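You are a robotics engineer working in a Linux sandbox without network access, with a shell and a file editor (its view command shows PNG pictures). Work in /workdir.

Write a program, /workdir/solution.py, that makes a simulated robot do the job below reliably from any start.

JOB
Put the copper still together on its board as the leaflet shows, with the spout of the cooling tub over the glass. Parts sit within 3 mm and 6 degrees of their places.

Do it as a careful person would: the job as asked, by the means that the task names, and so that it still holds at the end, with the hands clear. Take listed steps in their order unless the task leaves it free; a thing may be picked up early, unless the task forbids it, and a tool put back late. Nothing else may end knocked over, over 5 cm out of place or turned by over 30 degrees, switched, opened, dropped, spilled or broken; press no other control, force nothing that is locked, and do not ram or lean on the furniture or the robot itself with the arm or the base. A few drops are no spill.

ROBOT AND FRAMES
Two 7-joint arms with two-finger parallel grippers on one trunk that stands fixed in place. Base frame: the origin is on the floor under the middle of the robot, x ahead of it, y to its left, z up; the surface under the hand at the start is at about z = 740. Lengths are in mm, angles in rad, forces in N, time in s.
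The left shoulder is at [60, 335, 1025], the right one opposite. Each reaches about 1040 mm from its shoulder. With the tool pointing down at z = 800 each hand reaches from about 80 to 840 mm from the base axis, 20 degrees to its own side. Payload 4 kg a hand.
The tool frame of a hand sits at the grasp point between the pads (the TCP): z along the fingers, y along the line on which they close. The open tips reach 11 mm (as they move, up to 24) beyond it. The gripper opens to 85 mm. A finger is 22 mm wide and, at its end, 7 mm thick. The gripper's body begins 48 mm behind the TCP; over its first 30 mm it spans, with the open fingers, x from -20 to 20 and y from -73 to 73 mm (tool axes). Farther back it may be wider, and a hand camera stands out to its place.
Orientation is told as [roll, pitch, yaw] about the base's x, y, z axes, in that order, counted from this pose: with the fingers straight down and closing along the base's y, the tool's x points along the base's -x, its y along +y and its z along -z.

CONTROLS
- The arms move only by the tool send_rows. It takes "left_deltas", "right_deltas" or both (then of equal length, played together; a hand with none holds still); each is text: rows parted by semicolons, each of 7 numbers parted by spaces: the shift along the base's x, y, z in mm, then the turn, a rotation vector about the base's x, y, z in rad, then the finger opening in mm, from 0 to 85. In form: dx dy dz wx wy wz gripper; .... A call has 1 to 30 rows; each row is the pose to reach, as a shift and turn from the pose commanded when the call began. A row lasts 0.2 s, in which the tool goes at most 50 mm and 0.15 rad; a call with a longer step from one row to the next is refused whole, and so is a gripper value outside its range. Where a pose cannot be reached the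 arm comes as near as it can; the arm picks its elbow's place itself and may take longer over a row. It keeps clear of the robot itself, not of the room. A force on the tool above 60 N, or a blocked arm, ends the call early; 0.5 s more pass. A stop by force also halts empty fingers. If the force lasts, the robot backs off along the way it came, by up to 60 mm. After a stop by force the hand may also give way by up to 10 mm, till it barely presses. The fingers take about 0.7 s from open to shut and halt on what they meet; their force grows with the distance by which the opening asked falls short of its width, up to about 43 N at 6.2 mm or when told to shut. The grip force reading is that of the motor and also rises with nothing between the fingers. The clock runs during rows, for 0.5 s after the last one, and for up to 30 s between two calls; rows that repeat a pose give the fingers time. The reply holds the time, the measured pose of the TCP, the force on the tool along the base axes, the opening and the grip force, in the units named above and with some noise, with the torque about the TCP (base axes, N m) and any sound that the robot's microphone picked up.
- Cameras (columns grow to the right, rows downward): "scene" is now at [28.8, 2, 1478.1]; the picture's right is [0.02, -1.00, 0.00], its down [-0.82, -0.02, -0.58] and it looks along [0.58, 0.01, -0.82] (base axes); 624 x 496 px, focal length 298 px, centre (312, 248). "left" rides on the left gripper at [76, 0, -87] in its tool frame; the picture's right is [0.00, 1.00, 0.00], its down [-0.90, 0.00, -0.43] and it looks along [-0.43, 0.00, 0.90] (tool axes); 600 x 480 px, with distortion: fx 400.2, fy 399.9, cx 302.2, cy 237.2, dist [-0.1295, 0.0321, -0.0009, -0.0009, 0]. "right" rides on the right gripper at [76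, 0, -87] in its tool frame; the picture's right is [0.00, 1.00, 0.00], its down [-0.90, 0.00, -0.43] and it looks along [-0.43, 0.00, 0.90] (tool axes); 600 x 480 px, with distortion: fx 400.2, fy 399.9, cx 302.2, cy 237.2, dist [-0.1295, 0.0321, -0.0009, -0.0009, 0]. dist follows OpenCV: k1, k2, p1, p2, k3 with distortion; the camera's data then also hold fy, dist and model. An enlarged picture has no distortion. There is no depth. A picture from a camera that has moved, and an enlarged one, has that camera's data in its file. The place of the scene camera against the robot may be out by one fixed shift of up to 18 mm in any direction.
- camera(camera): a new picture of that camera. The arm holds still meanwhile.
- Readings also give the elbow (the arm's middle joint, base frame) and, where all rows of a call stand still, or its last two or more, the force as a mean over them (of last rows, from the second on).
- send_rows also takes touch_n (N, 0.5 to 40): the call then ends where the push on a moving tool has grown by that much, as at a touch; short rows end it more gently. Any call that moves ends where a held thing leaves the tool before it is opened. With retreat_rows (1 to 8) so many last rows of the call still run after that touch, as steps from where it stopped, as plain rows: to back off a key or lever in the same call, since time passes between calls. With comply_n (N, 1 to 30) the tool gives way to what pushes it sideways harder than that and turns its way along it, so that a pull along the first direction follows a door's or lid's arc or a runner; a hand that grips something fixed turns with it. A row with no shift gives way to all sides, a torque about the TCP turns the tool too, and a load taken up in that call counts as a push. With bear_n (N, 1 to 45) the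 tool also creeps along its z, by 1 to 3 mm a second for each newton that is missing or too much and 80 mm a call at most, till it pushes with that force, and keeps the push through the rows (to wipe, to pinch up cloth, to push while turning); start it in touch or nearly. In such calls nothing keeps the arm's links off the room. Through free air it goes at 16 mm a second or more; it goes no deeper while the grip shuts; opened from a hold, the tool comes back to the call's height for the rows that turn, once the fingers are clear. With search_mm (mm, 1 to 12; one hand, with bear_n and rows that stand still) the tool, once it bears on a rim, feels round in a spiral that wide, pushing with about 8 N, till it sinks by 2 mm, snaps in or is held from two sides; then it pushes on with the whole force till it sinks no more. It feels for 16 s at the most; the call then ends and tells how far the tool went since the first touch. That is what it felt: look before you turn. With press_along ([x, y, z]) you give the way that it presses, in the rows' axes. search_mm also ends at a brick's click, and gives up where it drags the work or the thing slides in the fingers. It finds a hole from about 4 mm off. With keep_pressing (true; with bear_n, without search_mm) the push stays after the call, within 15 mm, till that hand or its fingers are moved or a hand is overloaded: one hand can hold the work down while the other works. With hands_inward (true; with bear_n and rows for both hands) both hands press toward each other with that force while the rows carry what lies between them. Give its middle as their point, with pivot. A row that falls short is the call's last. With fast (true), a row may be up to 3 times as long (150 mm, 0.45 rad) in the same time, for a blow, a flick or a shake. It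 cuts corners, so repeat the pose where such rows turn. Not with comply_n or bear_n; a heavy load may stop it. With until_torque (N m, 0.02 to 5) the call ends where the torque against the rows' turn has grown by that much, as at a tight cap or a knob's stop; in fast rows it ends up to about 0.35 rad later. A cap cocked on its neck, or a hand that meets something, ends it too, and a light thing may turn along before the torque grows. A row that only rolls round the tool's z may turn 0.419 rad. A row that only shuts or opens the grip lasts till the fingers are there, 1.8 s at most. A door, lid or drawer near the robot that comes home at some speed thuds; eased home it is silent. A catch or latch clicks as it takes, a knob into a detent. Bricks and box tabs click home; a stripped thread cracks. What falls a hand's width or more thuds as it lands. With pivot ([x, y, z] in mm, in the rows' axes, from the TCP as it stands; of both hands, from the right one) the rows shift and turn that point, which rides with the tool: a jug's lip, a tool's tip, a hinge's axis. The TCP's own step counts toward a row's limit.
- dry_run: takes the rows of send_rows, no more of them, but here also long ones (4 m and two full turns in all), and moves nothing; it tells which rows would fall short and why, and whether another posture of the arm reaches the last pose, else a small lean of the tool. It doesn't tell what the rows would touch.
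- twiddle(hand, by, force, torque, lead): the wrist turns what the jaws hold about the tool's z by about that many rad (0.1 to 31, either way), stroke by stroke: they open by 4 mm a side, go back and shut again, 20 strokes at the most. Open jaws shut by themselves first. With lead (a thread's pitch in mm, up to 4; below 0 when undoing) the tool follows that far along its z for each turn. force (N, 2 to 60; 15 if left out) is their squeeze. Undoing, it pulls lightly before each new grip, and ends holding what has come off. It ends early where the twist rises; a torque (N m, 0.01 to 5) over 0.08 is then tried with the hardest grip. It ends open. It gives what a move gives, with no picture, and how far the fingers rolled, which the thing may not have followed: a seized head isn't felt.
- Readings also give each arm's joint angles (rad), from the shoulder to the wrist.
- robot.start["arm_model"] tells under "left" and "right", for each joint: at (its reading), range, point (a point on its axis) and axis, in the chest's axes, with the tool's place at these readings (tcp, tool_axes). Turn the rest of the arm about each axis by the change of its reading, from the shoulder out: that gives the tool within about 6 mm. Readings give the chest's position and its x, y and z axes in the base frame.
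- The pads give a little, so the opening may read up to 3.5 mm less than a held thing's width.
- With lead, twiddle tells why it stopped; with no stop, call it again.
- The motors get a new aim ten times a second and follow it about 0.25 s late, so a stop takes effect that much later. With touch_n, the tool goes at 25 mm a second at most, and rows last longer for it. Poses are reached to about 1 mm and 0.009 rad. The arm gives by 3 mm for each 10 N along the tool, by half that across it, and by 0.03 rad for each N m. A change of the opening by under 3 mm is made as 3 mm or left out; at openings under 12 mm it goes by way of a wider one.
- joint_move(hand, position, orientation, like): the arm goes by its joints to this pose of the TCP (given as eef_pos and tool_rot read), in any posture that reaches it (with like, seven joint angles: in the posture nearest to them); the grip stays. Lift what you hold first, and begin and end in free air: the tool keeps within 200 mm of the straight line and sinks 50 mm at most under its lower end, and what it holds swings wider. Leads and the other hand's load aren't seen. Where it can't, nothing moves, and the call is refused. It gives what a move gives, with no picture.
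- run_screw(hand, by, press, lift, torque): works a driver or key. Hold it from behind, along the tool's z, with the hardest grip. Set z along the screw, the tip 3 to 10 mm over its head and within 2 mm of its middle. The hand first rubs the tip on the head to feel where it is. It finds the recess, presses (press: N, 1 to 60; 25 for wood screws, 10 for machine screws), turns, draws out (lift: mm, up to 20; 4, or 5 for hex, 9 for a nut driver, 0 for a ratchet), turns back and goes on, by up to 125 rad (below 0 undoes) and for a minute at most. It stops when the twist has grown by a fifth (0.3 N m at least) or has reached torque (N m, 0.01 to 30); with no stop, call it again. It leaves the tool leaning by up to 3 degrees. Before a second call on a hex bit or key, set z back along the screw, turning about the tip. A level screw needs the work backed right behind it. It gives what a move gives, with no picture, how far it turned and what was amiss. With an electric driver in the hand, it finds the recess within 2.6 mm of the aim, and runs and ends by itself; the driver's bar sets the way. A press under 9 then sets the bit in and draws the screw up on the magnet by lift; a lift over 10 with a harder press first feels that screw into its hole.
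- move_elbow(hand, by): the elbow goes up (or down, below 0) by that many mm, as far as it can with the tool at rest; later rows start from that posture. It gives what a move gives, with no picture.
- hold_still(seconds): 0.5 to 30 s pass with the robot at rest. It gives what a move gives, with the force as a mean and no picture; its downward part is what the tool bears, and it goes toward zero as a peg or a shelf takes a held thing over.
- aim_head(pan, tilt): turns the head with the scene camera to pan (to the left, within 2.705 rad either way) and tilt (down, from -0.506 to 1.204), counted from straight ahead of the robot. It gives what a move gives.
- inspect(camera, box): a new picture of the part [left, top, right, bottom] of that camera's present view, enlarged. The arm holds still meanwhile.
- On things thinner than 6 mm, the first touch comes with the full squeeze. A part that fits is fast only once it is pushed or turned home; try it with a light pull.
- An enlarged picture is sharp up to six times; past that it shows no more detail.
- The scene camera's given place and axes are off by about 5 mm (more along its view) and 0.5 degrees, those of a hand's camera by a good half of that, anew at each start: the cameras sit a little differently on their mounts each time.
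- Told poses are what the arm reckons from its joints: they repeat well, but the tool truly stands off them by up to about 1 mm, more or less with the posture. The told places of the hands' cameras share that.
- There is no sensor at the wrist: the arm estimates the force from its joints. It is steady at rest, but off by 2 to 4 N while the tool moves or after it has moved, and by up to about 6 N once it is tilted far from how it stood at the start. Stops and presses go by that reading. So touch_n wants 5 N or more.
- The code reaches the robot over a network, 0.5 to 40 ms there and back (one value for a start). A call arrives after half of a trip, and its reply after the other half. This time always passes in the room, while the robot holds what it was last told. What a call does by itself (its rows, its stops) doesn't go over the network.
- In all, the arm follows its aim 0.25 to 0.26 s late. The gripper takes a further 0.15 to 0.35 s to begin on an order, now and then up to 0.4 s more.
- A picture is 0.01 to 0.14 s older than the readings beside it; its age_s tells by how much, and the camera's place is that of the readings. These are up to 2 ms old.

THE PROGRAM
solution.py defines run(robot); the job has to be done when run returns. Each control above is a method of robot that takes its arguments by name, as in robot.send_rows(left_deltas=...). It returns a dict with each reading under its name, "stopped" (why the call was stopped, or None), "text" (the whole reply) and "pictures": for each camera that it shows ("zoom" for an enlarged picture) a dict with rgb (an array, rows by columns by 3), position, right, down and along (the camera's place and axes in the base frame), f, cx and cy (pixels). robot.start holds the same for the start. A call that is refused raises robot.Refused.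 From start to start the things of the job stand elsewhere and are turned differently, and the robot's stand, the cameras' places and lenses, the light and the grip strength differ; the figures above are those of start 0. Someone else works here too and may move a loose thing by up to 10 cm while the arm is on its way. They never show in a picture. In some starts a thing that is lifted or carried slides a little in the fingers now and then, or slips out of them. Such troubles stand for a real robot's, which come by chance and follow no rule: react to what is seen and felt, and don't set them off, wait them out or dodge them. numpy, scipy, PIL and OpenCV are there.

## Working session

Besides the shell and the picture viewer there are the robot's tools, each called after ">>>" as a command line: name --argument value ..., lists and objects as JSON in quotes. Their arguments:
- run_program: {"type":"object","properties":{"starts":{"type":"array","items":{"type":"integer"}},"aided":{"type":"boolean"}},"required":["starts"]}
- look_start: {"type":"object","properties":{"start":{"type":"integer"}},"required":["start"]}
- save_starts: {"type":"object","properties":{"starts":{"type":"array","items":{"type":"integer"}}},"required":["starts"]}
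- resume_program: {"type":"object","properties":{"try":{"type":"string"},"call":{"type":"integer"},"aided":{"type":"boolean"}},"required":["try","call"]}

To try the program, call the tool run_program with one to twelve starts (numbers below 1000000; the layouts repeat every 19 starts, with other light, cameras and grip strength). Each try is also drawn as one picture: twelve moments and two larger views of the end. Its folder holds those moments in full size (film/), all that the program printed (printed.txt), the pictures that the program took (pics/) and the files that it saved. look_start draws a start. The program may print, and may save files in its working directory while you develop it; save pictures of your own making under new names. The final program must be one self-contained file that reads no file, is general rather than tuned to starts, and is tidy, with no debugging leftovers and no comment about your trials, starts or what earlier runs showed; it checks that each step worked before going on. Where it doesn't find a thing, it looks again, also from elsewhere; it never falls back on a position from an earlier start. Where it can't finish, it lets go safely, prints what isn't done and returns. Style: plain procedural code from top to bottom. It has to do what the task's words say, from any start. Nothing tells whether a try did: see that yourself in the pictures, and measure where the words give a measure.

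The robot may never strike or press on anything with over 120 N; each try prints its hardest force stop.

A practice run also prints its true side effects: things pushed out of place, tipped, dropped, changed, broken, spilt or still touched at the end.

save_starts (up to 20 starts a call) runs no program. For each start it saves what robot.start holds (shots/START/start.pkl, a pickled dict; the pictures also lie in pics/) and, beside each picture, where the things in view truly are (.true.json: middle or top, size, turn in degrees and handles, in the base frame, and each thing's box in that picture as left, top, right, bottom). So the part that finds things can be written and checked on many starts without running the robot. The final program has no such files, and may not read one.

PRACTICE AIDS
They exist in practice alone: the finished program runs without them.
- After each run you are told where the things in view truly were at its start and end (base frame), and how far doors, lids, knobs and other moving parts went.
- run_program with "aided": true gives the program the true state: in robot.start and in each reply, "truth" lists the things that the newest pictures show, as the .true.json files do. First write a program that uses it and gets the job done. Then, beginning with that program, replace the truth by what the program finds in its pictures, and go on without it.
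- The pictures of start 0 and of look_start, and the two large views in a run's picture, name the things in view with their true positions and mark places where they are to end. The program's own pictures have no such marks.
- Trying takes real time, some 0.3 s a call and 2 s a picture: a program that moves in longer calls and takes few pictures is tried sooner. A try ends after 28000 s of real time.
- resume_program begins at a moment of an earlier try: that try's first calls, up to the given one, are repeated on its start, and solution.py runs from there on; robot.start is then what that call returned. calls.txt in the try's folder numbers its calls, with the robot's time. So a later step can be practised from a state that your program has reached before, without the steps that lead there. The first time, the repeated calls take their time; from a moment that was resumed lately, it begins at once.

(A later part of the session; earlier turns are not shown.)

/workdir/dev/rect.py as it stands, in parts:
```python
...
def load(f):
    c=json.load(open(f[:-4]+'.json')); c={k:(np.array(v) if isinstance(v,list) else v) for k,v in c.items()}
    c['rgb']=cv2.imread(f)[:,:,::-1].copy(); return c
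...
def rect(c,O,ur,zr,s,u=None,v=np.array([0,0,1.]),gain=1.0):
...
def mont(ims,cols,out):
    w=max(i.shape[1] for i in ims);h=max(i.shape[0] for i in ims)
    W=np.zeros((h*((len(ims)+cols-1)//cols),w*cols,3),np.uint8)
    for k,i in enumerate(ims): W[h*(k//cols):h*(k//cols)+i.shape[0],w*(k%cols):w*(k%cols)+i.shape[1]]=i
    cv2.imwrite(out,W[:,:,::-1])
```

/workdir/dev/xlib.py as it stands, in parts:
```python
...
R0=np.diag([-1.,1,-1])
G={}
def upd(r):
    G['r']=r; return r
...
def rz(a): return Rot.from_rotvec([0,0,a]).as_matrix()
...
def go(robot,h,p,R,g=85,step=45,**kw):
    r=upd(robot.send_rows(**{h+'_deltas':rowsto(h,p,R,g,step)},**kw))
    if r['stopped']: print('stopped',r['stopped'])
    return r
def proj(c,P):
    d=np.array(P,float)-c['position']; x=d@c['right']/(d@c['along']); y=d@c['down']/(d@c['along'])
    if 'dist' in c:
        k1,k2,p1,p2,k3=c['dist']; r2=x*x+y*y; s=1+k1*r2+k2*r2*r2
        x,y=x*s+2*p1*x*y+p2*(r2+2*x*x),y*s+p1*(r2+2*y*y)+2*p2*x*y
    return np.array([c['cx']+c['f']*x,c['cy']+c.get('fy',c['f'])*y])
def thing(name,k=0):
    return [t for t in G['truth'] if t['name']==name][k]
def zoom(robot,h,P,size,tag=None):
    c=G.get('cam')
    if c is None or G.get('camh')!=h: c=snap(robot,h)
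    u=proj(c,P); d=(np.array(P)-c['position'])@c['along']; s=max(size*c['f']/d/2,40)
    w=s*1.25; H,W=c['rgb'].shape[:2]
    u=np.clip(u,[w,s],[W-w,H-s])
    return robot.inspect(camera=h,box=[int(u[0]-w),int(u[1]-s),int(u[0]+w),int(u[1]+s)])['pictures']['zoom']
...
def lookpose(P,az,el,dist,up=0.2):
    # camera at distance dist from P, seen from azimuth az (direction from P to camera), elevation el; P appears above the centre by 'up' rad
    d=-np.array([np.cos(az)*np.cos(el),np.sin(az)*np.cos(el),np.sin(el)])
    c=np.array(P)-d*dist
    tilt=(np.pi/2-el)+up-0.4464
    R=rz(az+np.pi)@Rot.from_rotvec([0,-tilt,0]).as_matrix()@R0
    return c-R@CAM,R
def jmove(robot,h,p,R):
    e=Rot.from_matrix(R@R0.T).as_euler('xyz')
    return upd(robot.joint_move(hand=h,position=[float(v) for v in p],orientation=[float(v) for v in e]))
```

View /workdir/pics/a.png

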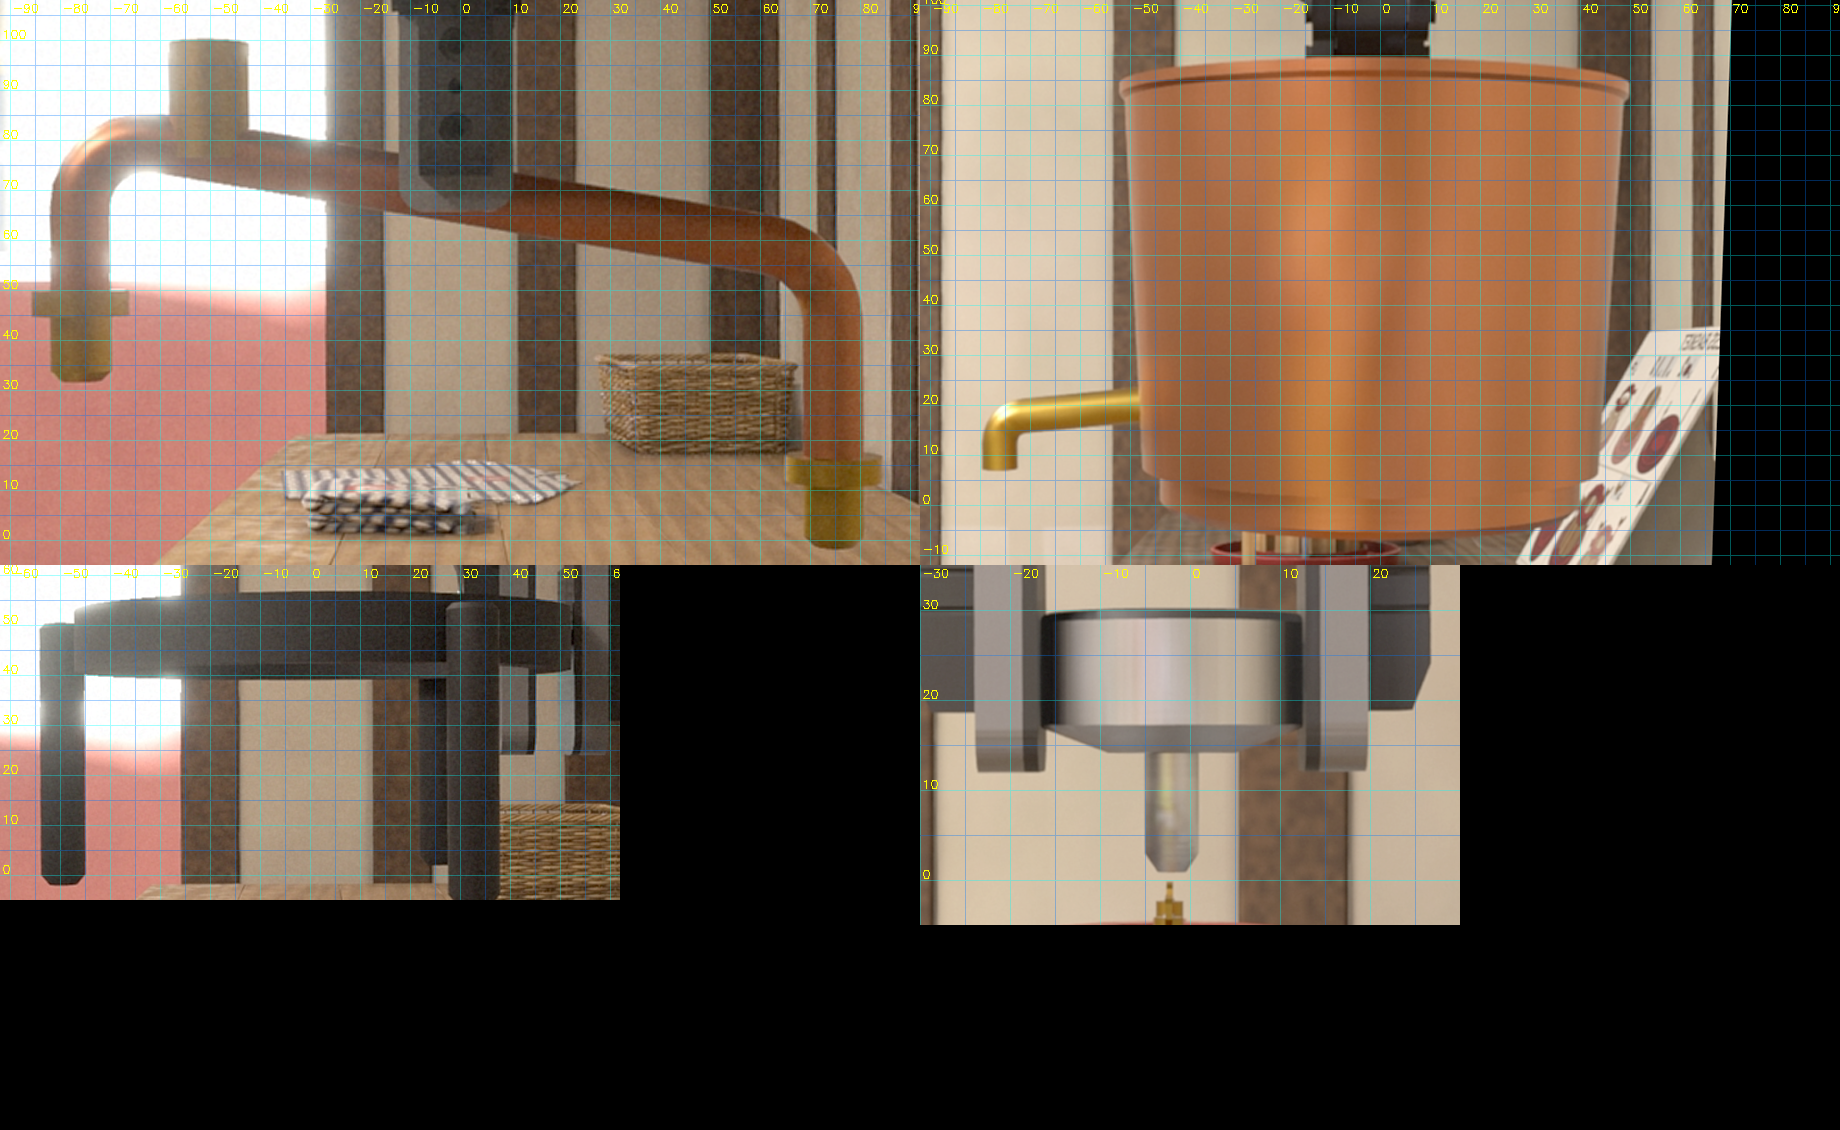

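View /workdir/pics/b.png

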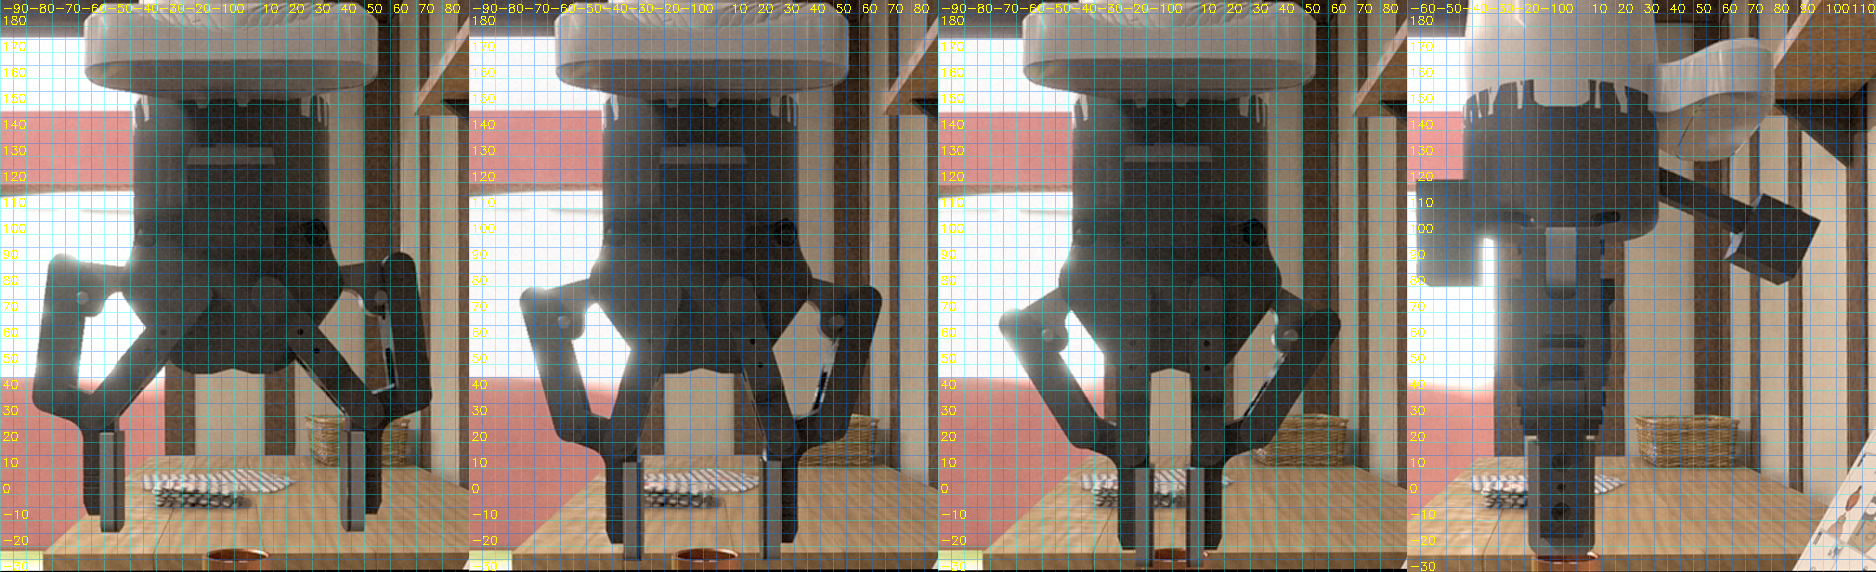

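```bash
cd /workdir; cat > dev/core.py <<'E'
import cv2
import numpy as np
from scipy.spatial.transform import Rotation

UP = np.array([0.0, 0.0, 1.0])
mounts = {name: np.eye(4) for name in ("scene", "left", "right")}


def frame(position=(0, 0, 0), turn=(0, 0, 0)):
    pose = np.eye(4)
    pose[:3, :3] = Rotation.from_rotvec(turn).as_matrix()
    pose[:3, 3] = position
    return pose


def place(pose, points):
    return np.asarray(points) @ pose[:3, :3].T + pose[:3, 3]


def unit(vectors):
    return vectors / (np.linalg.norm(vectors, axis=-1, keepdims=True) + 1e-12)


inv = np.linalg.inv


def skin(rings, stuff):
    """The surface over a stack of closed rings: quads, and edges with the two quads beside each."""
    m, n = rings.shape[:2]
    at = np.arange(m * n).reshape(m, n)
    beside = np.roll(at, -1, 1)
    quads = np.stack([at[:-1], beside[:-1], beside[1:], at[1:]], -1).reshape(-1, 4)
    face = at[:-1]
    edges = np.vstack([np.stack([at, beside], -1).reshape(-1, 2), np.stack([at[:-1], at[1:]], -1).reshape(-1, 2)])
    sides = np.vstack([np.stack([np.vstack([face[:1], face]), np.vstack([face, face[-1:]])], -1).reshape(-1, 2),
                       np.stack([face, np.roll(face, 1, 1)], -1).reshape(-1, 2)])
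    points = rings.reshape(-1, 3)
    corner = points[quads]
    normals = unit(np.cross(corner[:, 2] - corner[:, 0], corner[:, 3] - corner[:, 1]))
    sharp = (np.sum(normals[sides[:, 0]] * normals[sides[:, 1]], 1) < 0.76) | (sides[:, 0] == sides[:, 1])
    return dict(points=points, quads=quads, normals=normals, edges=edges, sides=sides, sharp=sharp,
                stuff=np.full(len(quads), stuff))


def lathe(profile, stuff, at=(0, 0, 0)):
    r, z = np.array(profile, float).T
    a = np.linspace(0, 2 * np.pi, 48 if r.max() > 13 else 24, endpoint=False)
    return skin(np.stack([np.outer(r, np.cos(a)), np.outer(r, np.sin(a)), np.outer(z, a * 0 + 1)], -1) + at, stuff)


def tube(path, radius, stuff, side=(0, 1, 0)):
    path = np.array(path, float)
    ahead = unit(np.gradient(path, axis=0))
    u = unit(np.cross(side, ahead))
    a = np.linspace(0, 2 * np.pi, 16, endpoint=False)[:, None]
    return skin(path[:, None] + radius * (np.cos(a) * u[:, None] + np.sin(a) * np.cross(ahead, u)[:, None]), stuff)


def block(layers, stuff):
    """A body of rectangular sections, each given as (x0, x1, y0, y1, z), from the bottom up."""
    rings = np.array([[(x0, y0, z), (x1, y0, z), (x1, y1, z), (x0, y1, z)] for x0, x1, y0, y1, z in layers], float)
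    lids = np.repeat(rings.mean(1, keepdims=True), 4, 1)
    return skin(np.concatenate([lids[:1], rings, lids[-1:]]), stuff)


def join(meshes, poses=None):
    out = {key: [] for key in ("points", "quads", "normals", "edges", "sides", "sharp", "stuff")}
    points = quads = 0
    for k, mesh in enumerate(meshes):
        pose = np.eye(4) if poses is None else poses[k]
        out["points"].append(place(pose, mesh["points"]))
        out["normals"].append(mesh["normals"] @ pose[:3, :3].T)
        for key, shift in (("quads", points), ("edges", points), ("sides", quads)):
            out[key].append(mesh[key] + shift)
        for key in ("sharp", "stuff"):
            out[key].append(mesh[key])
        points += len(mesh["points"])
        quads += len(mesh["quads"])
    return {key: np.concatenate(value) for key, value in out.items()}


def make_view(picture, camera):
    told = np.eye(4)
    axes = np.stack([picture["right"], picture["down"], picture["along"]], 1)
    told[:3, :3] = Rotation.from_matrix(axes).as_matrix()
    told[:3, 3] = picture["position"]
    rgb = np.asarray(picture["rgb"], np.float32)
    level = np.log(cv2.GaussianBlur(rgb, (0, 0), 0.9) + 25)
    tone = cv2.transform(level, np.float32([[1 / 3, 1 / 3, 1 / 3], [1.2, -1.2, 0], [0.4, 0.4, -0.8]]))
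    slopes = np.dstack([cv2.Sobel(tone, -1, 1, 0, scale=1 / 8), cv2.Sobel(tone, -1, 0, 1, scale=1 / 8)])
    gx, gy = slopes[..., :3], slopes[..., 3:]
    tensor = np.dstack([(gx * gx).sum(2), (gx * gy).sum(2), (gy * gy).sum(2)])
    grain = float(np.sqrt(np.median(tensor[..., 0] + tensor[..., 2])))
    return dict(camera=camera, told=told, f=picture["f"], centre=np.array([picture["cx"], picture["cy"]]) - 0.5,
                size=np.array(rgb.shape[1::-1]), rgb=rgb, tensor=tensor, grain=grain, blockers=[])


def eye(view):
    return view["told"] @ mounts[view["camera"]]


def pixels(view, local):
    return view["centre"] + view["f"] * local[..., :2] / np.maximum(local[..., 2:], 1.0)


def facing(mesh, pose):
    """Which quads face a camera, the mesh's pose being given in that camera's frame."""
    return np.sum(mesh["normals"] * (inv(pose)[:3, 3] - mesh["points"][mesh["quads"][:, 0]]), 1) > 0


def hidden(local, bodies):
    """Which of these points, in a camera's frame, lie behind one of the (mesh, pose in that frame)."""
    ray = local[:, :2] / local[:, 2:]
    out = np.zeros(len(local), bool)
    for mesh, pose in bodies:
        corner = place(pose, mesh["points"])[mesh["quads"]]
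        flat = corner[..., :2] / np.maximum(corner[..., 2:], 1.0)
        low, high = flat.min(1), flat.max(1)
        keep = np.flatnonzero(facing(mesh, pose) & (corner[..., 2].min(1) > 5)
                              & (high > ray.min(0)).all(1) & (low < ray.max(0)).all(1))
        low, high = low[keep], high[keep]
        i, k = np.nonzero((ray[:, :1] > low[:, 0]) & (ray[:, :1] < high[:, 0])
                          & (ray[:, 1:] > low[:, 1]) & (ray[:, 1:] < high[:, 1]))
        k = keep[k]
        a = flat[k] - ray[i, None]
        b = np.roll(a, -1, 1)
        inside = (a[..., 0] * b[..., 1] - a[..., 1] * b[..., 0] < 1e-12).all(1)
        normal = mesh["normals"][k] @ pose[:3, :3].T
        share = np.sum(normal * corner[k, 0], 1) / np.minimum(np.sum(normal * local[i], 1), -1e-9)
        out[i[inside & ((1 - share) * local[i, 2] > 1.0)]] = True
    return out


def outline(mesh, pose, view, others=(), count=500):
    """Points on the edges of the mesh that this view shows, with their tangents, in the mesh's frame."""
    to_eye = inv(eye(view))
    local = to_eye @ pose
    front = facing(mesh, local)[mesh["sides"]]
    chosen = np.flatnonzero((front[:, 0] != front[:, 1]) | (mesh["sharp"] & front.any(1)))
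    ends = mesh["points"][mesh["edges"][chosen]]
    flat = pixels(view, place(local, ends))
    length = np.linalg.norm(flat[:, 1] - flat[:, 0], axis=1)
    length *= (flat.max(1) > 0).all(1) & (flat.min(1) < view["size"]).all(1)
    total = np.cumsum(np.minimum(length, 900))
    marks = np.arange(0.5, total[-1], max(2.5, total[-1] / count))
    k = np.searchsorted(total, marks)
    share = (total[k] - marks) / np.minimum(length[k], 900)
    points = ends[k, 0] + share[:, None] * (ends[k, 1] - ends[k, 0])
    seen = place(local, points)
    at = pixels(view, seen)
    keep = np.flatnonzero((at > 3).all(1) & (at < view["size"] - 4).all(1) & (seen[:, 2] > 20))
    if len(keep):
        bodies = [(m, to_eye @ p) for m, p in [(mesh, pose), *others, *view["blockers"]]]
        keep = keep[~hidden(seen[keep], bodies)]
    return points[keep], unit(ends[k, 1] - ends[k, 0])[keep], chosen[k][keep], share[keep]


def across(view, local, points, tangents):
    """The pixels of outline points and the unit normals of the outline there."""
    at = pixels(view, place(local, points))
    along = unit(pixels(view, place(local, points + 0.1 * tangents)) - at)
    return at, np.stack([-along[:, 1], along[:, 0]], 1)


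def strength(view, at, normal):
    """From 0 to 1, how clear an edge with this normal runs through each pixel."""
    at = at.astype(np.float32)
    xx, xy, yy = np.moveaxis(cv2.remap(view["tensor"], at[..., 0], at[..., 1], cv2.INTER_LINEAR), -1, 0)
    nx, ny = normal[..., 0], normal[..., 1]
    square = nx * nx * xx + 2 * nx * ny * xy + ny * ny * yy
    slope = np.sqrt(np.maximum(square - 3 * (xx + yy - square), 0))
    return slope, slope ** 2 / (slope ** 2 + (2.0 * view["grain"]) ** 2) * (0.6 + 0.4 * slope / (slope + 0.04))


def edges_near(view, at, normal, span):
    """For each outline point the offsets of the four best edges along its normal, and their weights."""
    steps = np.arange(-span - 1, span + 2.0)
    slope, clear = strength(view, at[:, None] + steps[:, None] * normal[:, None], normal[:, None])
    before, here, after = slope[:, :-2], slope[:, 1:-1], slope[:, 2:]
    weight = clear[:, 1:-1] * ((here > before) & (here >= after))
    offset = steps[1:-1] + 0.5 * (after - before) / np.maximum(2 * here - before - after, 1e-9)
    best = np.argsort(-weight, 1)[:, :4]
    weight = np.take_along_axis(weight, best, 1)
    return np.take_along_axis(offset, best, 1) * (weight > 0), weight
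E
cat > solution.py <<'E'
import sys; sys.path.insert(0,'/workdir/dev')
from xlib import *
def run(robot):
    upd(robot.start); G['truth']=robot.start['truth']; out=[]
    def view(h,name,k,az,el,dist,size,off=(0,0,0)):
        t=thing(name,k); P=np.array(t['centre'])+rz(np.radians(t['yaw']))@off
        p,R=lookpose(P,az,el,dist)
        p0,R1=pose(h)
        try:
            jmove(robot,h,p+[0,0,40],R); go(robot,h,p,R)
        except robot.Refused as e:
            print(name,az,el,'refused',e); return
        z=zoom(robot,h,P,size); out.append((name,k,z,pose(h),h))
        go(robot,h,p+[0,0,50],R)
    d=np.radians
    go(robot,'right',[400,-620,1100],R0)
    for az in (90,-90,0,150):
        for off in (-90,90):
            view('left','still board',0,d(az),d(80 if az!=150 else 55),300,170,(off,0,0))
    for n,k,s in [('spirit burner',0,70),('iron tripod',0,125),('copper boiler',0,130),('brass sieve',0,70),('onion head',0,100),('swan neck',0,160)]:
        for az,el in ((120,40),(170,55),(100,70),(-90,85),(0,80)):
            view('left',n,k,d(az),d(el),290,s)
    jmove(robot,'left',[400,620,1100],rz(1.5)@R0)
    for az in (90,-90,0,-150):
        for off in (-90,90):
            view('right','still board',0,d(az),d(80 if az!=-150 else 55),300,170,(off,0,0))
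    for n,k,s in [('tasting glass',0,70),('cooling tub',0,135),('copper coil',0,130),('dial thermometer',0,60),('thermometer rest',0,70),('pipe rest',0,170)]:
        for az,el in ((-120,40),(-170,55),(-100,70),(90,85),(0,80)):
            view('right',n,k,d(az),d(el),290,s)
    pickle.dump((out,G['truth']),open('views.pkl','wb')); print(len(out))
E
```

```text
(no output)
```

>>> run_program --starts '[11]' --aided true

```text
start 11: the program ran to its end; ended at 616 s after 297 calls; force stops 0; side effects: none; picture: runs/009_start11/film.png
truly, at the start (base frame, mm): still board middle [412.0, -16.0, 753.0], turned -89.0 degrees; spirit burner middle [342.0, 413.0, 758.0], turned 75.0 degrees; iron tripod middle [274.0, 238.0, 767.0], turned 83.0 degrees; iron tripod middle [419.0, -345.0, 767.0], turned -88.0 degrees; copper boiler middle [450.0, 400.0, 783.0], turned 180.0 degrees; brass sieve middle [272.0, 98.0, 759.0], turned 152.0 degrees; onion head middle [548.0, 81.0, 777.0], turned -113.0 degrees; tasting glass middle [398.0, -571.0, 762.0], turned -15.0 degrees; cooling tub middle [611.0, -366.0, 781.0], turned -16.0 degrees; copper coil middle [599.0, -88.0, 792.0], turned -52.0 degrees; swan neck middle [287.0, -55.0, 799.0], turned -85.0 degrees; dial thermometer middle [504.0, -290.0, 754.0], turned 167.0 degrees; leaflet middle [753.0, 263.0, 873.0], turned -91.0 degrees; thermometer rest middle [280.0, -210.0, 749.0], turned -90.0 degrees; pipe rest middle [287.0, -55.0, 768.0], turned -85.0 degrees; cider bottle middle [830.0, -470.0, 890.0], turned -133.0 degrees
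truly, at the end (base frame, mm): still board middle [412.0, -16.0, 753.0], turned -89.0 degrees; spirit burner middle [342.0, 413.0, 758.0], turned 75.0 degrees; iron tripod middle [274.0, 238.0, 767.0], turned 83.0 degrees; iron tripod middle [419.0, -345.0, 767.0], turned -88.0 degrees; copper boiler middle [450.0, 400.0, 783.0], turned 180.0 degrees; brass sieve middle [272.0, 98.0, 759.0], turned 152.0 degrees; onion head middle [548.0, 81.0, 777.0], turned -113.0 degrees; tasting glass middle [398.0, -571.0, 762.0], turned -15.0 degrees; cooling tub middle [611.0, -366.0, 781.0], turned -16.0 degrees; copper coil middle [599.0, -88.0, 792.0], turned -52.0 degrees; swan neck middle [287.0, -55.0, 799.0], turned -85.0 degrees; dial thermometer middle [504.0, -290.0, 754.0], turned 167.0 degrees; pipe rest middle [287.0, -55.0, 768.0], turned -85.0 degrees; thermometer rest middle [280.0, -210.0, 749.0], turned -90.0 degrees
brass sieve 2.0943951023931953 0.6981317007977318 refused it found no way there; nothing moved
thermometer rest -2.0943951023931953 0.6981317007977318 refused it found no way there; nothing moved
pipe rest -2.0943951023931953 0.6981317007977318 refused it found no way there; nothing moved
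73
```

```bash
cd /workdir/dev; python3 - <<'E'
from rect import *
import pickle
o,T=pickle.load(open('/workdir/runs/009_start11/views.pkl','rb'))
print([(t['name'],t['size'],t['foot_top_z']) for t in T if t['name'] in('leaflet',)])
a=np.radians(-89); u=np.array([np.cos(a),np.sin(a),0]); v=np.array([-np.sin(a),np.cos(a),0])
ims=[rect(o[0][2],[412,-16,766],(-175,5),(-75,75),3.4,u,v),rect(o[1][2],[412,-16,766],(-5,175),(-75,75),3.4,u,v)]
ims+= [x[2]['rgb'] for x in o if x[0]=='thermometer rest'][:1]+[x[2]['rgb'] for x in o if x[0]=='pipe rest'][:1]+[x[2]['rgb'] for x in o if x[0]=='copper coil'][3:4]+[x[2]['rgb'] for x in o if x[0]=='cooling tub'][3:4]
mont(ims,3,'/workdir/pics/a.png')
E
```

```text
[('leaflet', [420.0, 193.0, 265.0], [740.0, 1005.0])]
```

View /workdir/pics/a.png

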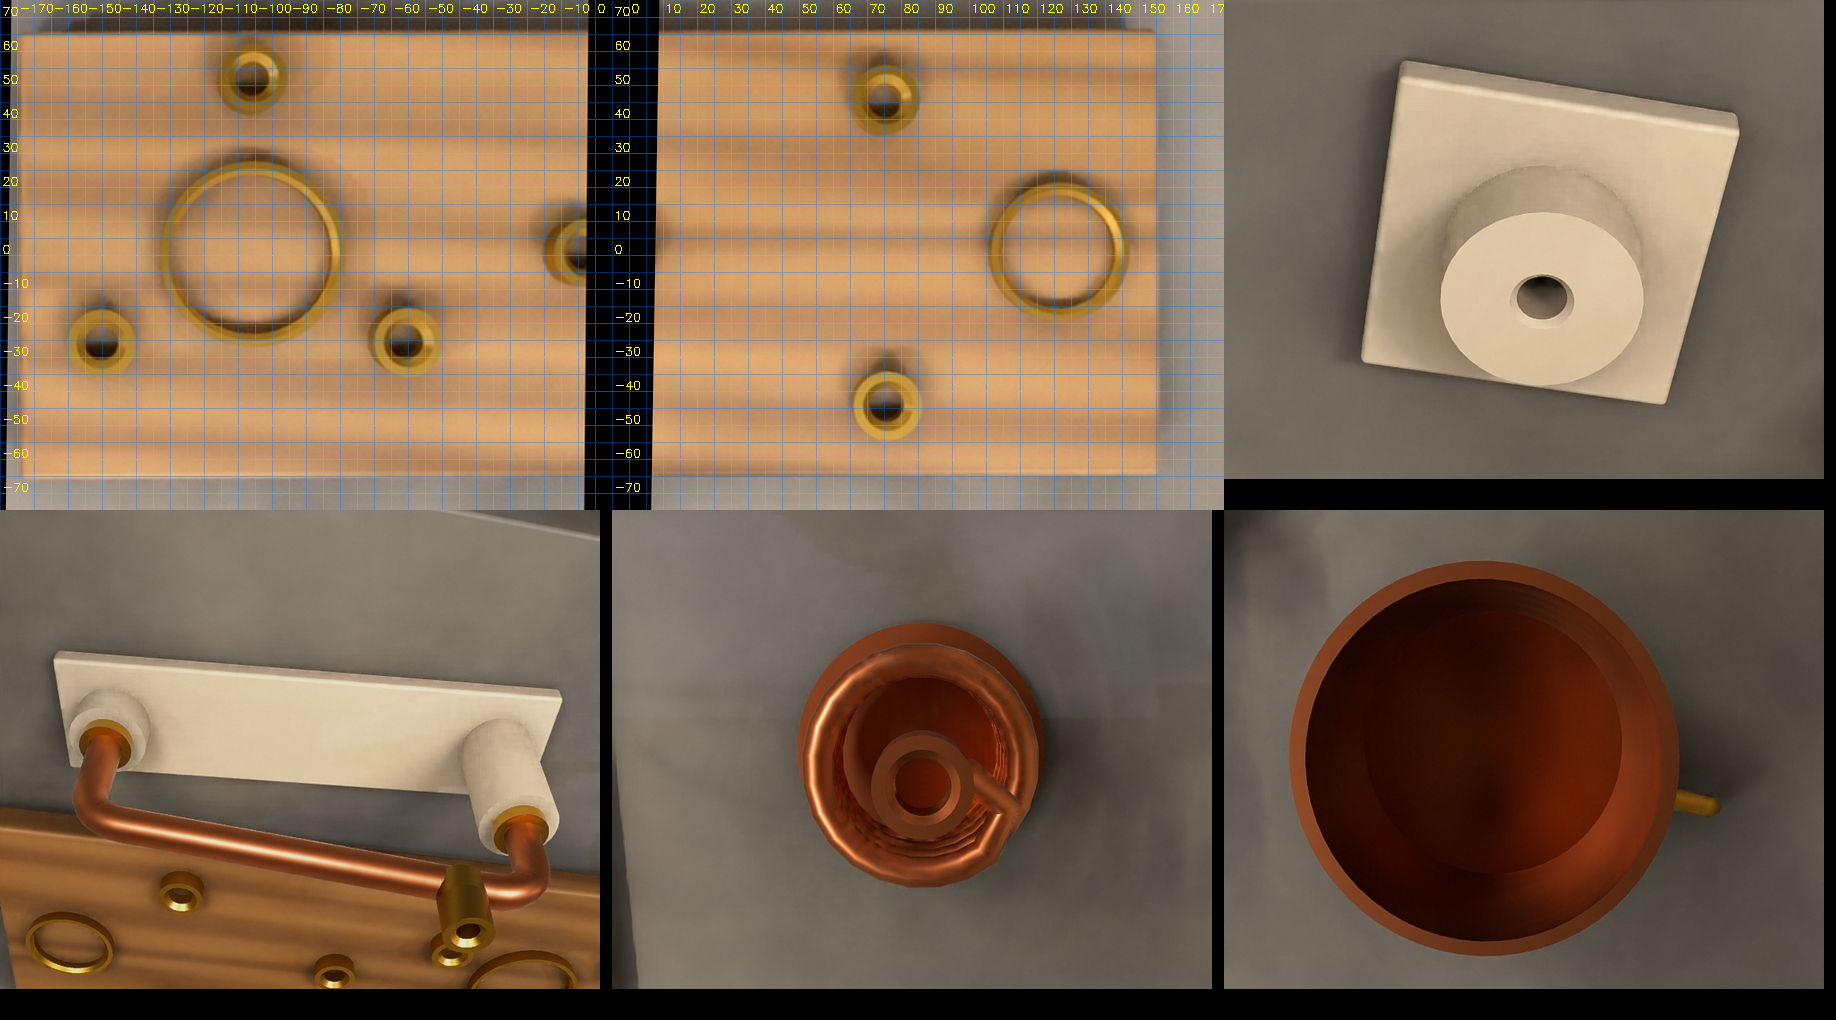

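```bash
cd /workdir/dev; cat > shapes.py <<'E'
from core import *
def bend(pts,rad,n=5):
    pts=np.array(pts,float); out=[pts[0]]
    for a,b,c in zip(pts,pts[1:],pts[2:]):
        u,v=unit(a-b),unit(c-b)
        for t in np.linspace(0,1,n): out.append(b+rad*((1-t)**2*u+t*t*v))
    return np.array(out+[pts[-1]])
def cup(ro,ri,ch,z0,z1): return [(ro,z0),(ro,z1),(ri+ch,z1),(ri,z1-ch),(ri,z0)]
S={}
S['still board']=(dict(t=18,ro=9.5,ri=5,ch=2,h=26,R=52,xa=-100,xb=50,xc=126,bo=27,bi=23.5,bc=1.5,bh=23,go=20.5,gi=17,gh=23,L=165,W=68),
 lambda p:[block([(-p.L,p.L,-p.W,p.W,0),(-p.L,p.L,-p.W,p.W,p.t)],'wood')]+
 [lathe(cup(p.ro,p.ri,p.ch,p.t,p.h),'brass',(x+p.R*np.cos(a),p.R*np.sin(a),0)) for x,a0 in((p.xa,90),(p.xb,60)) for a in np.radians(a0+np.array([0,120,240]))]+
 [lathe(cup(p.bo,p.bi,p.bc,p.t,p.bh),'brass',(p.xa,0,0)),lathe(cup(p.go,p.gi,p.bc,p.t,p.gh),'brass',(p.xc,0,0))])
S['spirit burner']=(dict(r=23,z1=20,r2=20,z2=23,r3=7,z3=26,z4=31,r5=3.5,z5=36),
 lambda p:[lathe([(0,0),(p.r-1.5,0),(p.r,1.5),(p.r,p.z1),(p.r2,p.z2),(p.r3,p.z3),(p.r3,p.z4),(0,p.z4)],'brass'),lathe([(p.r5,p.z4),(p.r5,p.z5-1),(p.r5-1,p.z5),(0,p.z5)],'white')])
S['iron tripod']=(dict(ro=49.5,ri=41.5,z0=42,z1=54,ch=3,R=52,rl=4.5,zl=52,cl=1.2),
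 lambda p:[lathe([(p.ri,p.z0)]+cup(p.ro,p.ri,p.ch,p.z0,p.z1),'iron')]+[lathe([(0,0),(p.rl-p.cl,0),(p.rl,p.cl),(p.rl,p.zl-1),(p.rl-1,p.zl),(0,p.zl)],'iron',(p.R*np.cos(a),p.R*np.sin(a),0)) for a in np.radians([0,120,240])])
S['copper boiler']=(dict(r0=41,z0=6,r1=49,r2=56,z2=22,z3=34,r4=51,z4=46,r5=29.3,z5=68,h=86,ri=25.3,ch=2,zl=72,rl=21),
 lambda p:[lathe([(0,0),(p.r0-1.5,0),(p.r0,1.5),(p.r0,p.z0),(p.r1,p.z0),(p.r2,p.z2),(p.r2,p.z3),(p.r4,p.z4),(p.r5,p.z5),(p.r5,p.h),(p.ri+p.ch,p.h),(p.ri,p.h-p.ch),(p.ri,p.zl),(p.rl,p.zl),(p.rl,p.zl-4),(0,p.zl-60)],'copper')])
S['brass sieve']=(dict(r=24.6,t=4,rs=3,zs=24,rk=6.5,h=38,ch=1),
 lambda p:[lathe([(0,0),(p.r-1,0),(p.r,1),(p.r,p.t),(p.rs,p.t),(p.rs,p.zs),(p.rk,p.zs),(p.rk,p.h-p.ch),(p.rk-p.ch,p.h),(0,p.h)],'brass')])
S['onion head']=(dict(r0=24.6,z0=9,r1=29.5,r2=37.5,z2=22,z3=32,r4=35,z4=39,r5=12,z5=57,h=74,ri=6.5,ch=2.2),
 lambda p:[lathe([(0,0),(p.r0-1.5,0),(p.r0,1.5),(p.r0,p.z0),(p.r1,p.z0),(p.r2,p.z2),(p.r2,p.z3),(p.r4,p.z4),(p.r5,p.z5),(p.r5,p.h),(p.ri+p.ch,p.h),(p.ri,p.h-p.ch),(p.ri,p.h-16),(0,p.h-16)],'copper')])
S['tasting glass']=(dict(r0=16.3,r1=20,h=44,ri=18),
 lambda p:[lathe([(0,0),(p.r0,0),(p.r1,p.h),(p.ri,p.h),(14,7),(0,7)],'glass')])
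S['cooling tub']=(dict(r0=41,z0=6,r1=45,r2=48,z2=79,r3=49,h=82,ri=45,rb=41,zb=10,rs=3.5,za=21,xs=74,zs=18,ze=8),
 lambda p:[lathe([(0,0),(p.r0-1.5,0),(p.r0,1.5),(p.r0,p.z0),(p.r1,p.z0),(p.r2,p.z2),(p.r3,p.z2+1),(p.r3,p.h),(p.ri,p.h),(p.rb,p.zb),(0,p.zb)],'copper'),
  tube(bend([(44,0,p.za),(p.xs,0,p.zs),(p.xs,0,p.ze)],6),p.rs,'brass')])
def helix(p):
    a=np.linspace(0,8*np.pi,81)
    return np.stack([p.R*np.cos(a),p.R*np.sin(a),p.za+(p.zb-p.za)*a/a[-1]],1)
S['copper coil']=(dict(r=40.3,t=4,R=29,rt=4,za=8,zb=59,xm=10,ym=8,zm=64,rs=12,z0=76,z1=84,h=104,ri=6.5,ch=2.2),
 lambda p:[lathe([(0,0),(p.r-1.5,0),(p.r,1.5),(p.r,p.t),(0,p.t)],'copper'),tube(helix(p),p.rt,'copper',UP),tube([(p.R,0,p.zb),(p.xm,p.ym,p.zm),(0,0,p.z0+2)],p.rt,'copper',UP),
 lathe([(5,p.z0),(p.rs,p.z1),(p.rs,p.h),(p.ri+p.ch,p.h),(p.ri,p.h-p.ch),(p.ri,p.h-16),(0,p.h-16)],'copper')])
def plug(p,x,z): return lathe([(0,z),(p.rp-1.5,z),(p.rp,z+1.5),(p.rp,z+p.lp),(p.rf,z+p.lp),(p.rf,z+p.lp+p.tf),(0,z+p.lp+p.tf)],'brass',(x,0,0))
S['swan neck']=(dict(a=75,rp=6,lp=13,rf=9.5,tf=5,dz=34,rt=5.8,za=83,zb=57,rb=16,xs=-50,rs=8,h=101,ri=3.6,ch=2),
 lambda p:[tube(bend([(-p.a,0,p.dz+p.lp+p.tf),(-p.a,0,p.za),(p.a,0,p.zb),(p.a,0,p.lp+p.tf)],p.rb,7),p.rt,'copper'),plug(p,-p.a,p.dz),plug(p,p.a,0),
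 lathe([(0,77),(p.rs,77),(p.rs,p.h),(p.ri+p.ch,p.h),(p.ri,p.h-p.ch),(p.ri,p.h-14),(0,p.h-14)],'brass',(p.xs,0,0))])
S['dial thermometer']=(dict(rs=3,z0=13,r0=8,z1=16,r=15,h=28,rf=13.3),
 lambda p:[lathe([(0,0),(1.5,0),(p.rs,2),(p.rs,p.z0),(p.r0,p.z0),(p.r,p.z1),(p.r,p.h-1),(p.rf,p.h)],'steel'),lathe([(p.rf,p.h),(0,p.h)],'white')])
S['thermometer rest']=(dict(t=5,r=16,h=19,ri=3.7,ch=1),
 lambda p:[block([(-25,25,-25,25,0),(-25,25,-25,25,p.t)],'white'),lathe(cup(p.r,p.ri,p.ch,p.t,p.h),'white')])
S['pipe rest']=(dict(t=5,r=14,ha=55,hb=21),
 lambda p:[block([(-95,95,-24,24,0),(-95,95,-24,24,p.t)],'white'),lathe(cup(p.r,6.6,1.5,p.t,p.ha),'white',(-75,0,0)),lathe(cup(p.r,6.6,1.5,p.t,p.hb),'white',(75,0,0))])
E
cat > fitshape.py <<'E'
import sys,pickle,types
from shapes import *
from rect import mont
np.set_printoptions(precision=2,suppress=True,linewidth=200)
o,T=pickle.load(open('/workdir/runs/009_start11/views.pkl','rb'))
def build(name,d): return join(S[name][1](types.SimpleNamespace(**d)))
def truthpose(name):
    t=[x for x in T if x['name']==name][0]; a=np.radians(t['yaw'])
    P=frame([*t['centre'][:2],t['foot_top_z'][0]],[0,0,a])
    if name=='cooling tub': P=P@frame([-13.5,0,0])
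    return P
def fitshape(name,cam=False,spans=(14,9,6,4,3),psig=1.0):
    d=dict(S[name][0]); keys=list(d); d0=np.array([d[k] for k in keys],float); n=len(keys)
    vs=[make_view(x[2],x[4]) for x in o if x[0]==name]; P0=truthpose(name)
    told=[v['told'].copy() for v in vs]; m0={k:v.copy() for k,v in mounts.items()}
    N=n+4+12+3*len(vs); x=np.zeros(N)
    sig=np.r_[[psig]*n,3,3,0.2,0.05,([3,3,3,.006,.006,.006] if cam else [1e-4]*3+[1e-7]*3)*2,[0.3]*(3*len(vs))]
    def setup(x):
        P=frame(P0[:3,3]+x[n:n+3],[0,0,x[n+3]])@frame(turn=Rotation.from_matrix(P0[:3,:3]).as_rotvec())
        for j,h in enumerate(('left','right')): mounts[h]=m0[h]@frame(x[n+4+6*j:n+7+6*j],x[n+7+6*j:n+10+6*j])
        for j,v in enumerate(vs): v['told']=frame(x[n+16+3*j:n+19+3*j])@told[j]
        return build(name,dict(zip(keys,d0+x[:n]))),P
    for si,span in enumerate(spans):
        mesh,P=setup(x); sm=[]
        for v in vs:
            pts,tan,e,sh=outline(mesh,P,v,count=900); at,nr=across(v,inv(eye(v))@P,pts,tan); off,w=edges_near(v,at,nr,span); sm.append((e,sh,at,nr,off,w))
        def res(x):
            mesh,P=setup(x); out=[]
            for v,(e,sh,at,nr,_,_) in zip(vs,sm):
                en=mesh['points'][mesh['edges'][e]]; p=en[:,0]+sh[:,None]*(en[:,1]-en[:,0])
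                out.append(np.sum((pixels(v,place(inv(eye(v))@P,p))-at)*nr,1))
            return np.concatenate(out)
        r0=res(x); J=np.stack([(res(x+1e-4*np.eye(N)[k])-r0)/1e-4 for k in range(N)],1)
        off=np.vstack([s[4] for s in sm]); w=np.vstack([s[5] for s in sm]); dx=np.zeros(N)
        sg=sig.copy()
        if si==0: sg[:n]=0.02
        for s in np.geomspace(span/2,max(0.7,span/6),8):
            e=off-(J@dx)[:,None]; g=w*np.exp(-e*e/(2*s*s)); g/=g.sum(1,keepdims=True)+0.15
            W=g.sum(1)/(s*s*4); H=J.T@(J*W[:,None])+np.diag(1/sg**2)
            dx+=np.linalg.solve(H,J.T@((g*e).sum(1)/(s*s*4))-(x+dx)/sg**2)
        x+=dx
    mesh,P=setup(x); sd=np.sqrt(np.diag(np.linalg.inv(H)))
    print(name,'pose',x[n:n+3],round(np.degrees(x[n+3]),2),'support %.2f'%(g.sum(1)>0.4).mean(),'viewshift',x[n+16:].reshape(-1,3).std(0))
    print('   ',', '.join('%s=%.2f%s'%(k,a,'?' if s>0.25 else '') for k,a,s in zip(keys,d0+x[:n],sd)))
    if cam: print(x[n+4:n+16].reshape(2,6)*[1,1,1,57.3,57.3,57.3])
    ims=[]
    for v in vs:
        im=np.ascontiguousarray((255*(v['rgb']/255)**0.7).astype(np.uint8))
        for p in pixels(v,place(inv(eye(v))@P,outline(mesh,P,v,count=700)[0])): cv2.circle(im,(int(p[0]*16),int(p[1]*16)),12,(0,255,255),-1,cv2.LINE_AA,4)
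        ims.append(im)
    return ims
if __name__=='__main__':
    allims={}
    allims['still board']=fitshape('still board',True,(20,14,9,6,4,3))
    for name in S:
        if name!='still board': allims[name]=fitshape(name)
    pickle.dump(allims,open('/tmp/ims.pkl','wb'))
    mont([allims[k][0] for k in list(S)[:12]],4,'/workdir/pics/a.png')
E
time python3 fitshape.py; python3 -c "
from PIL import Image
i=Image.open('/workdir/pics/a.png'); i.resize((int(i.width*.8),int(i.height*.8)),Image.LANCZOS).save('/workdir/pics/a.png')"
```

```text
still board pose [ 0.49 -0.38  0.41] 0.3 support 0.85 viewshift [0.36 0.31 0.3 ]
    t=14.56, ro=9.90, ri=7.42, ch=-0.06, h=23.27, R=52.02, xa=-95.01, xb=55.04, xc=130.94, bo=24.83, bi=24.48, bc=0.02, bh=24.95, go=18.48, gi=18.81, gh=16.52, L=164.74, W=67.70
[[-1.82  2.48  4.31 -0.28  0.25  0.07]
 [-1.51 -3.8   1.45  0.02 -0.06  0.12]]
spirit burner pose [ 0.69  1.5  -0.55] -0.96 support 0.69 viewshift [0.39 0.67 0.43]
    r=22.81, z1=18.90, r2=20.35, z2=24.52, r3=6.97, z3=25.02, z4=29.84, r5=3.55, z5=35.96
iron tripod pose [ 0.31 -3.61 -0.23] -0.31 support 0.94 viewshift [0.2  0.3  0.18]
    ro=48.97, ri=42.00, z0=40.67?, z1=52.23?, ch=1.75, R=51.95, rl=4.39, zl=50.26?, cl=0.44?
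copper boiler pose [ 0.46  1.24 -0.26] 0.26 support 0.91 viewshift [0.24 0.43 0.32]
    r0=41.00?, z0=7.02?, r1=47.34?, r2=55.12, z2=19.45?, z3=37.83?, r4=52.63, z4=43.71?, r5=28.91, z5=65.85?, h=85.14?, ri=25.30, ch=1.60, zl=68.51?, rl=20.70
brass sieve pose [ 0.14 -0.17 -0.26] -0.11 support 0.90 viewshift [0.21 0.41 0.52]
    r=24.49, t=3.57, rs=2.95, zs=23.57, rk=6.48, h=37.35, ch=1.02
onion head pose [-0.13  0.18 -0.18] 0.15 support 0.91 viewshift [0.28 0.52 0.27]
    r0=24.83, z0=9.66?, r1=29.15?, r2=36.95, z2=21.30, z3=32.33?, r4=34.57, z4=38.15?, r5=11.96, z5=56.67, h=73.05, ri=6.67, ch=2.10
tasting glass pose [-0.07 -0.66  0.04] -0.79 support 0.94 viewshift [0.28 0.36 0.22]
    r0=16.05, r1=19.98, h=41.96, ri=17.92
cooling tub pose [ 0.35 -0.93 -0.2 ] 0.57 support 0.97 viewshift [0.35 0.44 0.16]
    r0=40.58?, z0=6.18?, r1=44.41, r2=47.83, z2=79.22, r3=48.96, h=80.27, ri=44.88, rb=41.08, zb=11.27?, rs=3.21, za=18.37?, xs=72.59, zs=15.72?, ze=7.61?
copper coil pose [ 0.38 -0.44 -0.02] 0.54 support 0.83 viewshift [0.23 0.14 0.13]
    r=40.32, t=1.73, R=29.15, rt=4.41, za=6.04, zb=58.22, xm=8.59, ym=8.05, zm=64.06?, rs=12.07, z0=74.14?, z1=81.89, h=101.69, ri=6.74, ch=2.12
swan neck pose [ 0.08 -0.77 -0.11] 0.08 support 0.91 viewshift [0.33 0.38 0.31]
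    a=74.90, rp=2.67?, lp=12.27, rf=9.18, tf=4.70, dz=33.54, rt=5.62, za=82.54, zb=57.78, rb=17.04, xs=-48.96, rs=7.83, h=99.79, ri=3.49, ch=1.97
dial thermometer pose [ 0.73 -0.01 -0.23] -0.2 support 0.92 viewshift [0.32 0.48 0.24]
    rs=3.60, z0=13.00?, r0=8.00?, z1=14.97, r=14.98, h=27.06, rf=13.52
thermometer rest pose [ 0.76  0.3  -0.86] 0.07 support 0.93 viewshift [0.12 0.13 0.12]
    t=4.68, r=15.05, h=18.03, ri=3.72, ch=1.05
pipe rest pose [ 0.03 -0.11 -0.23] 0.07 support 0.68 viewshift [0.23 0.2  0.22]
    t=5.66, r=13.97, ha=53.27, hb=19.24
real	0m17.469s
user	0m22.902s
sys	0m0.492s
```

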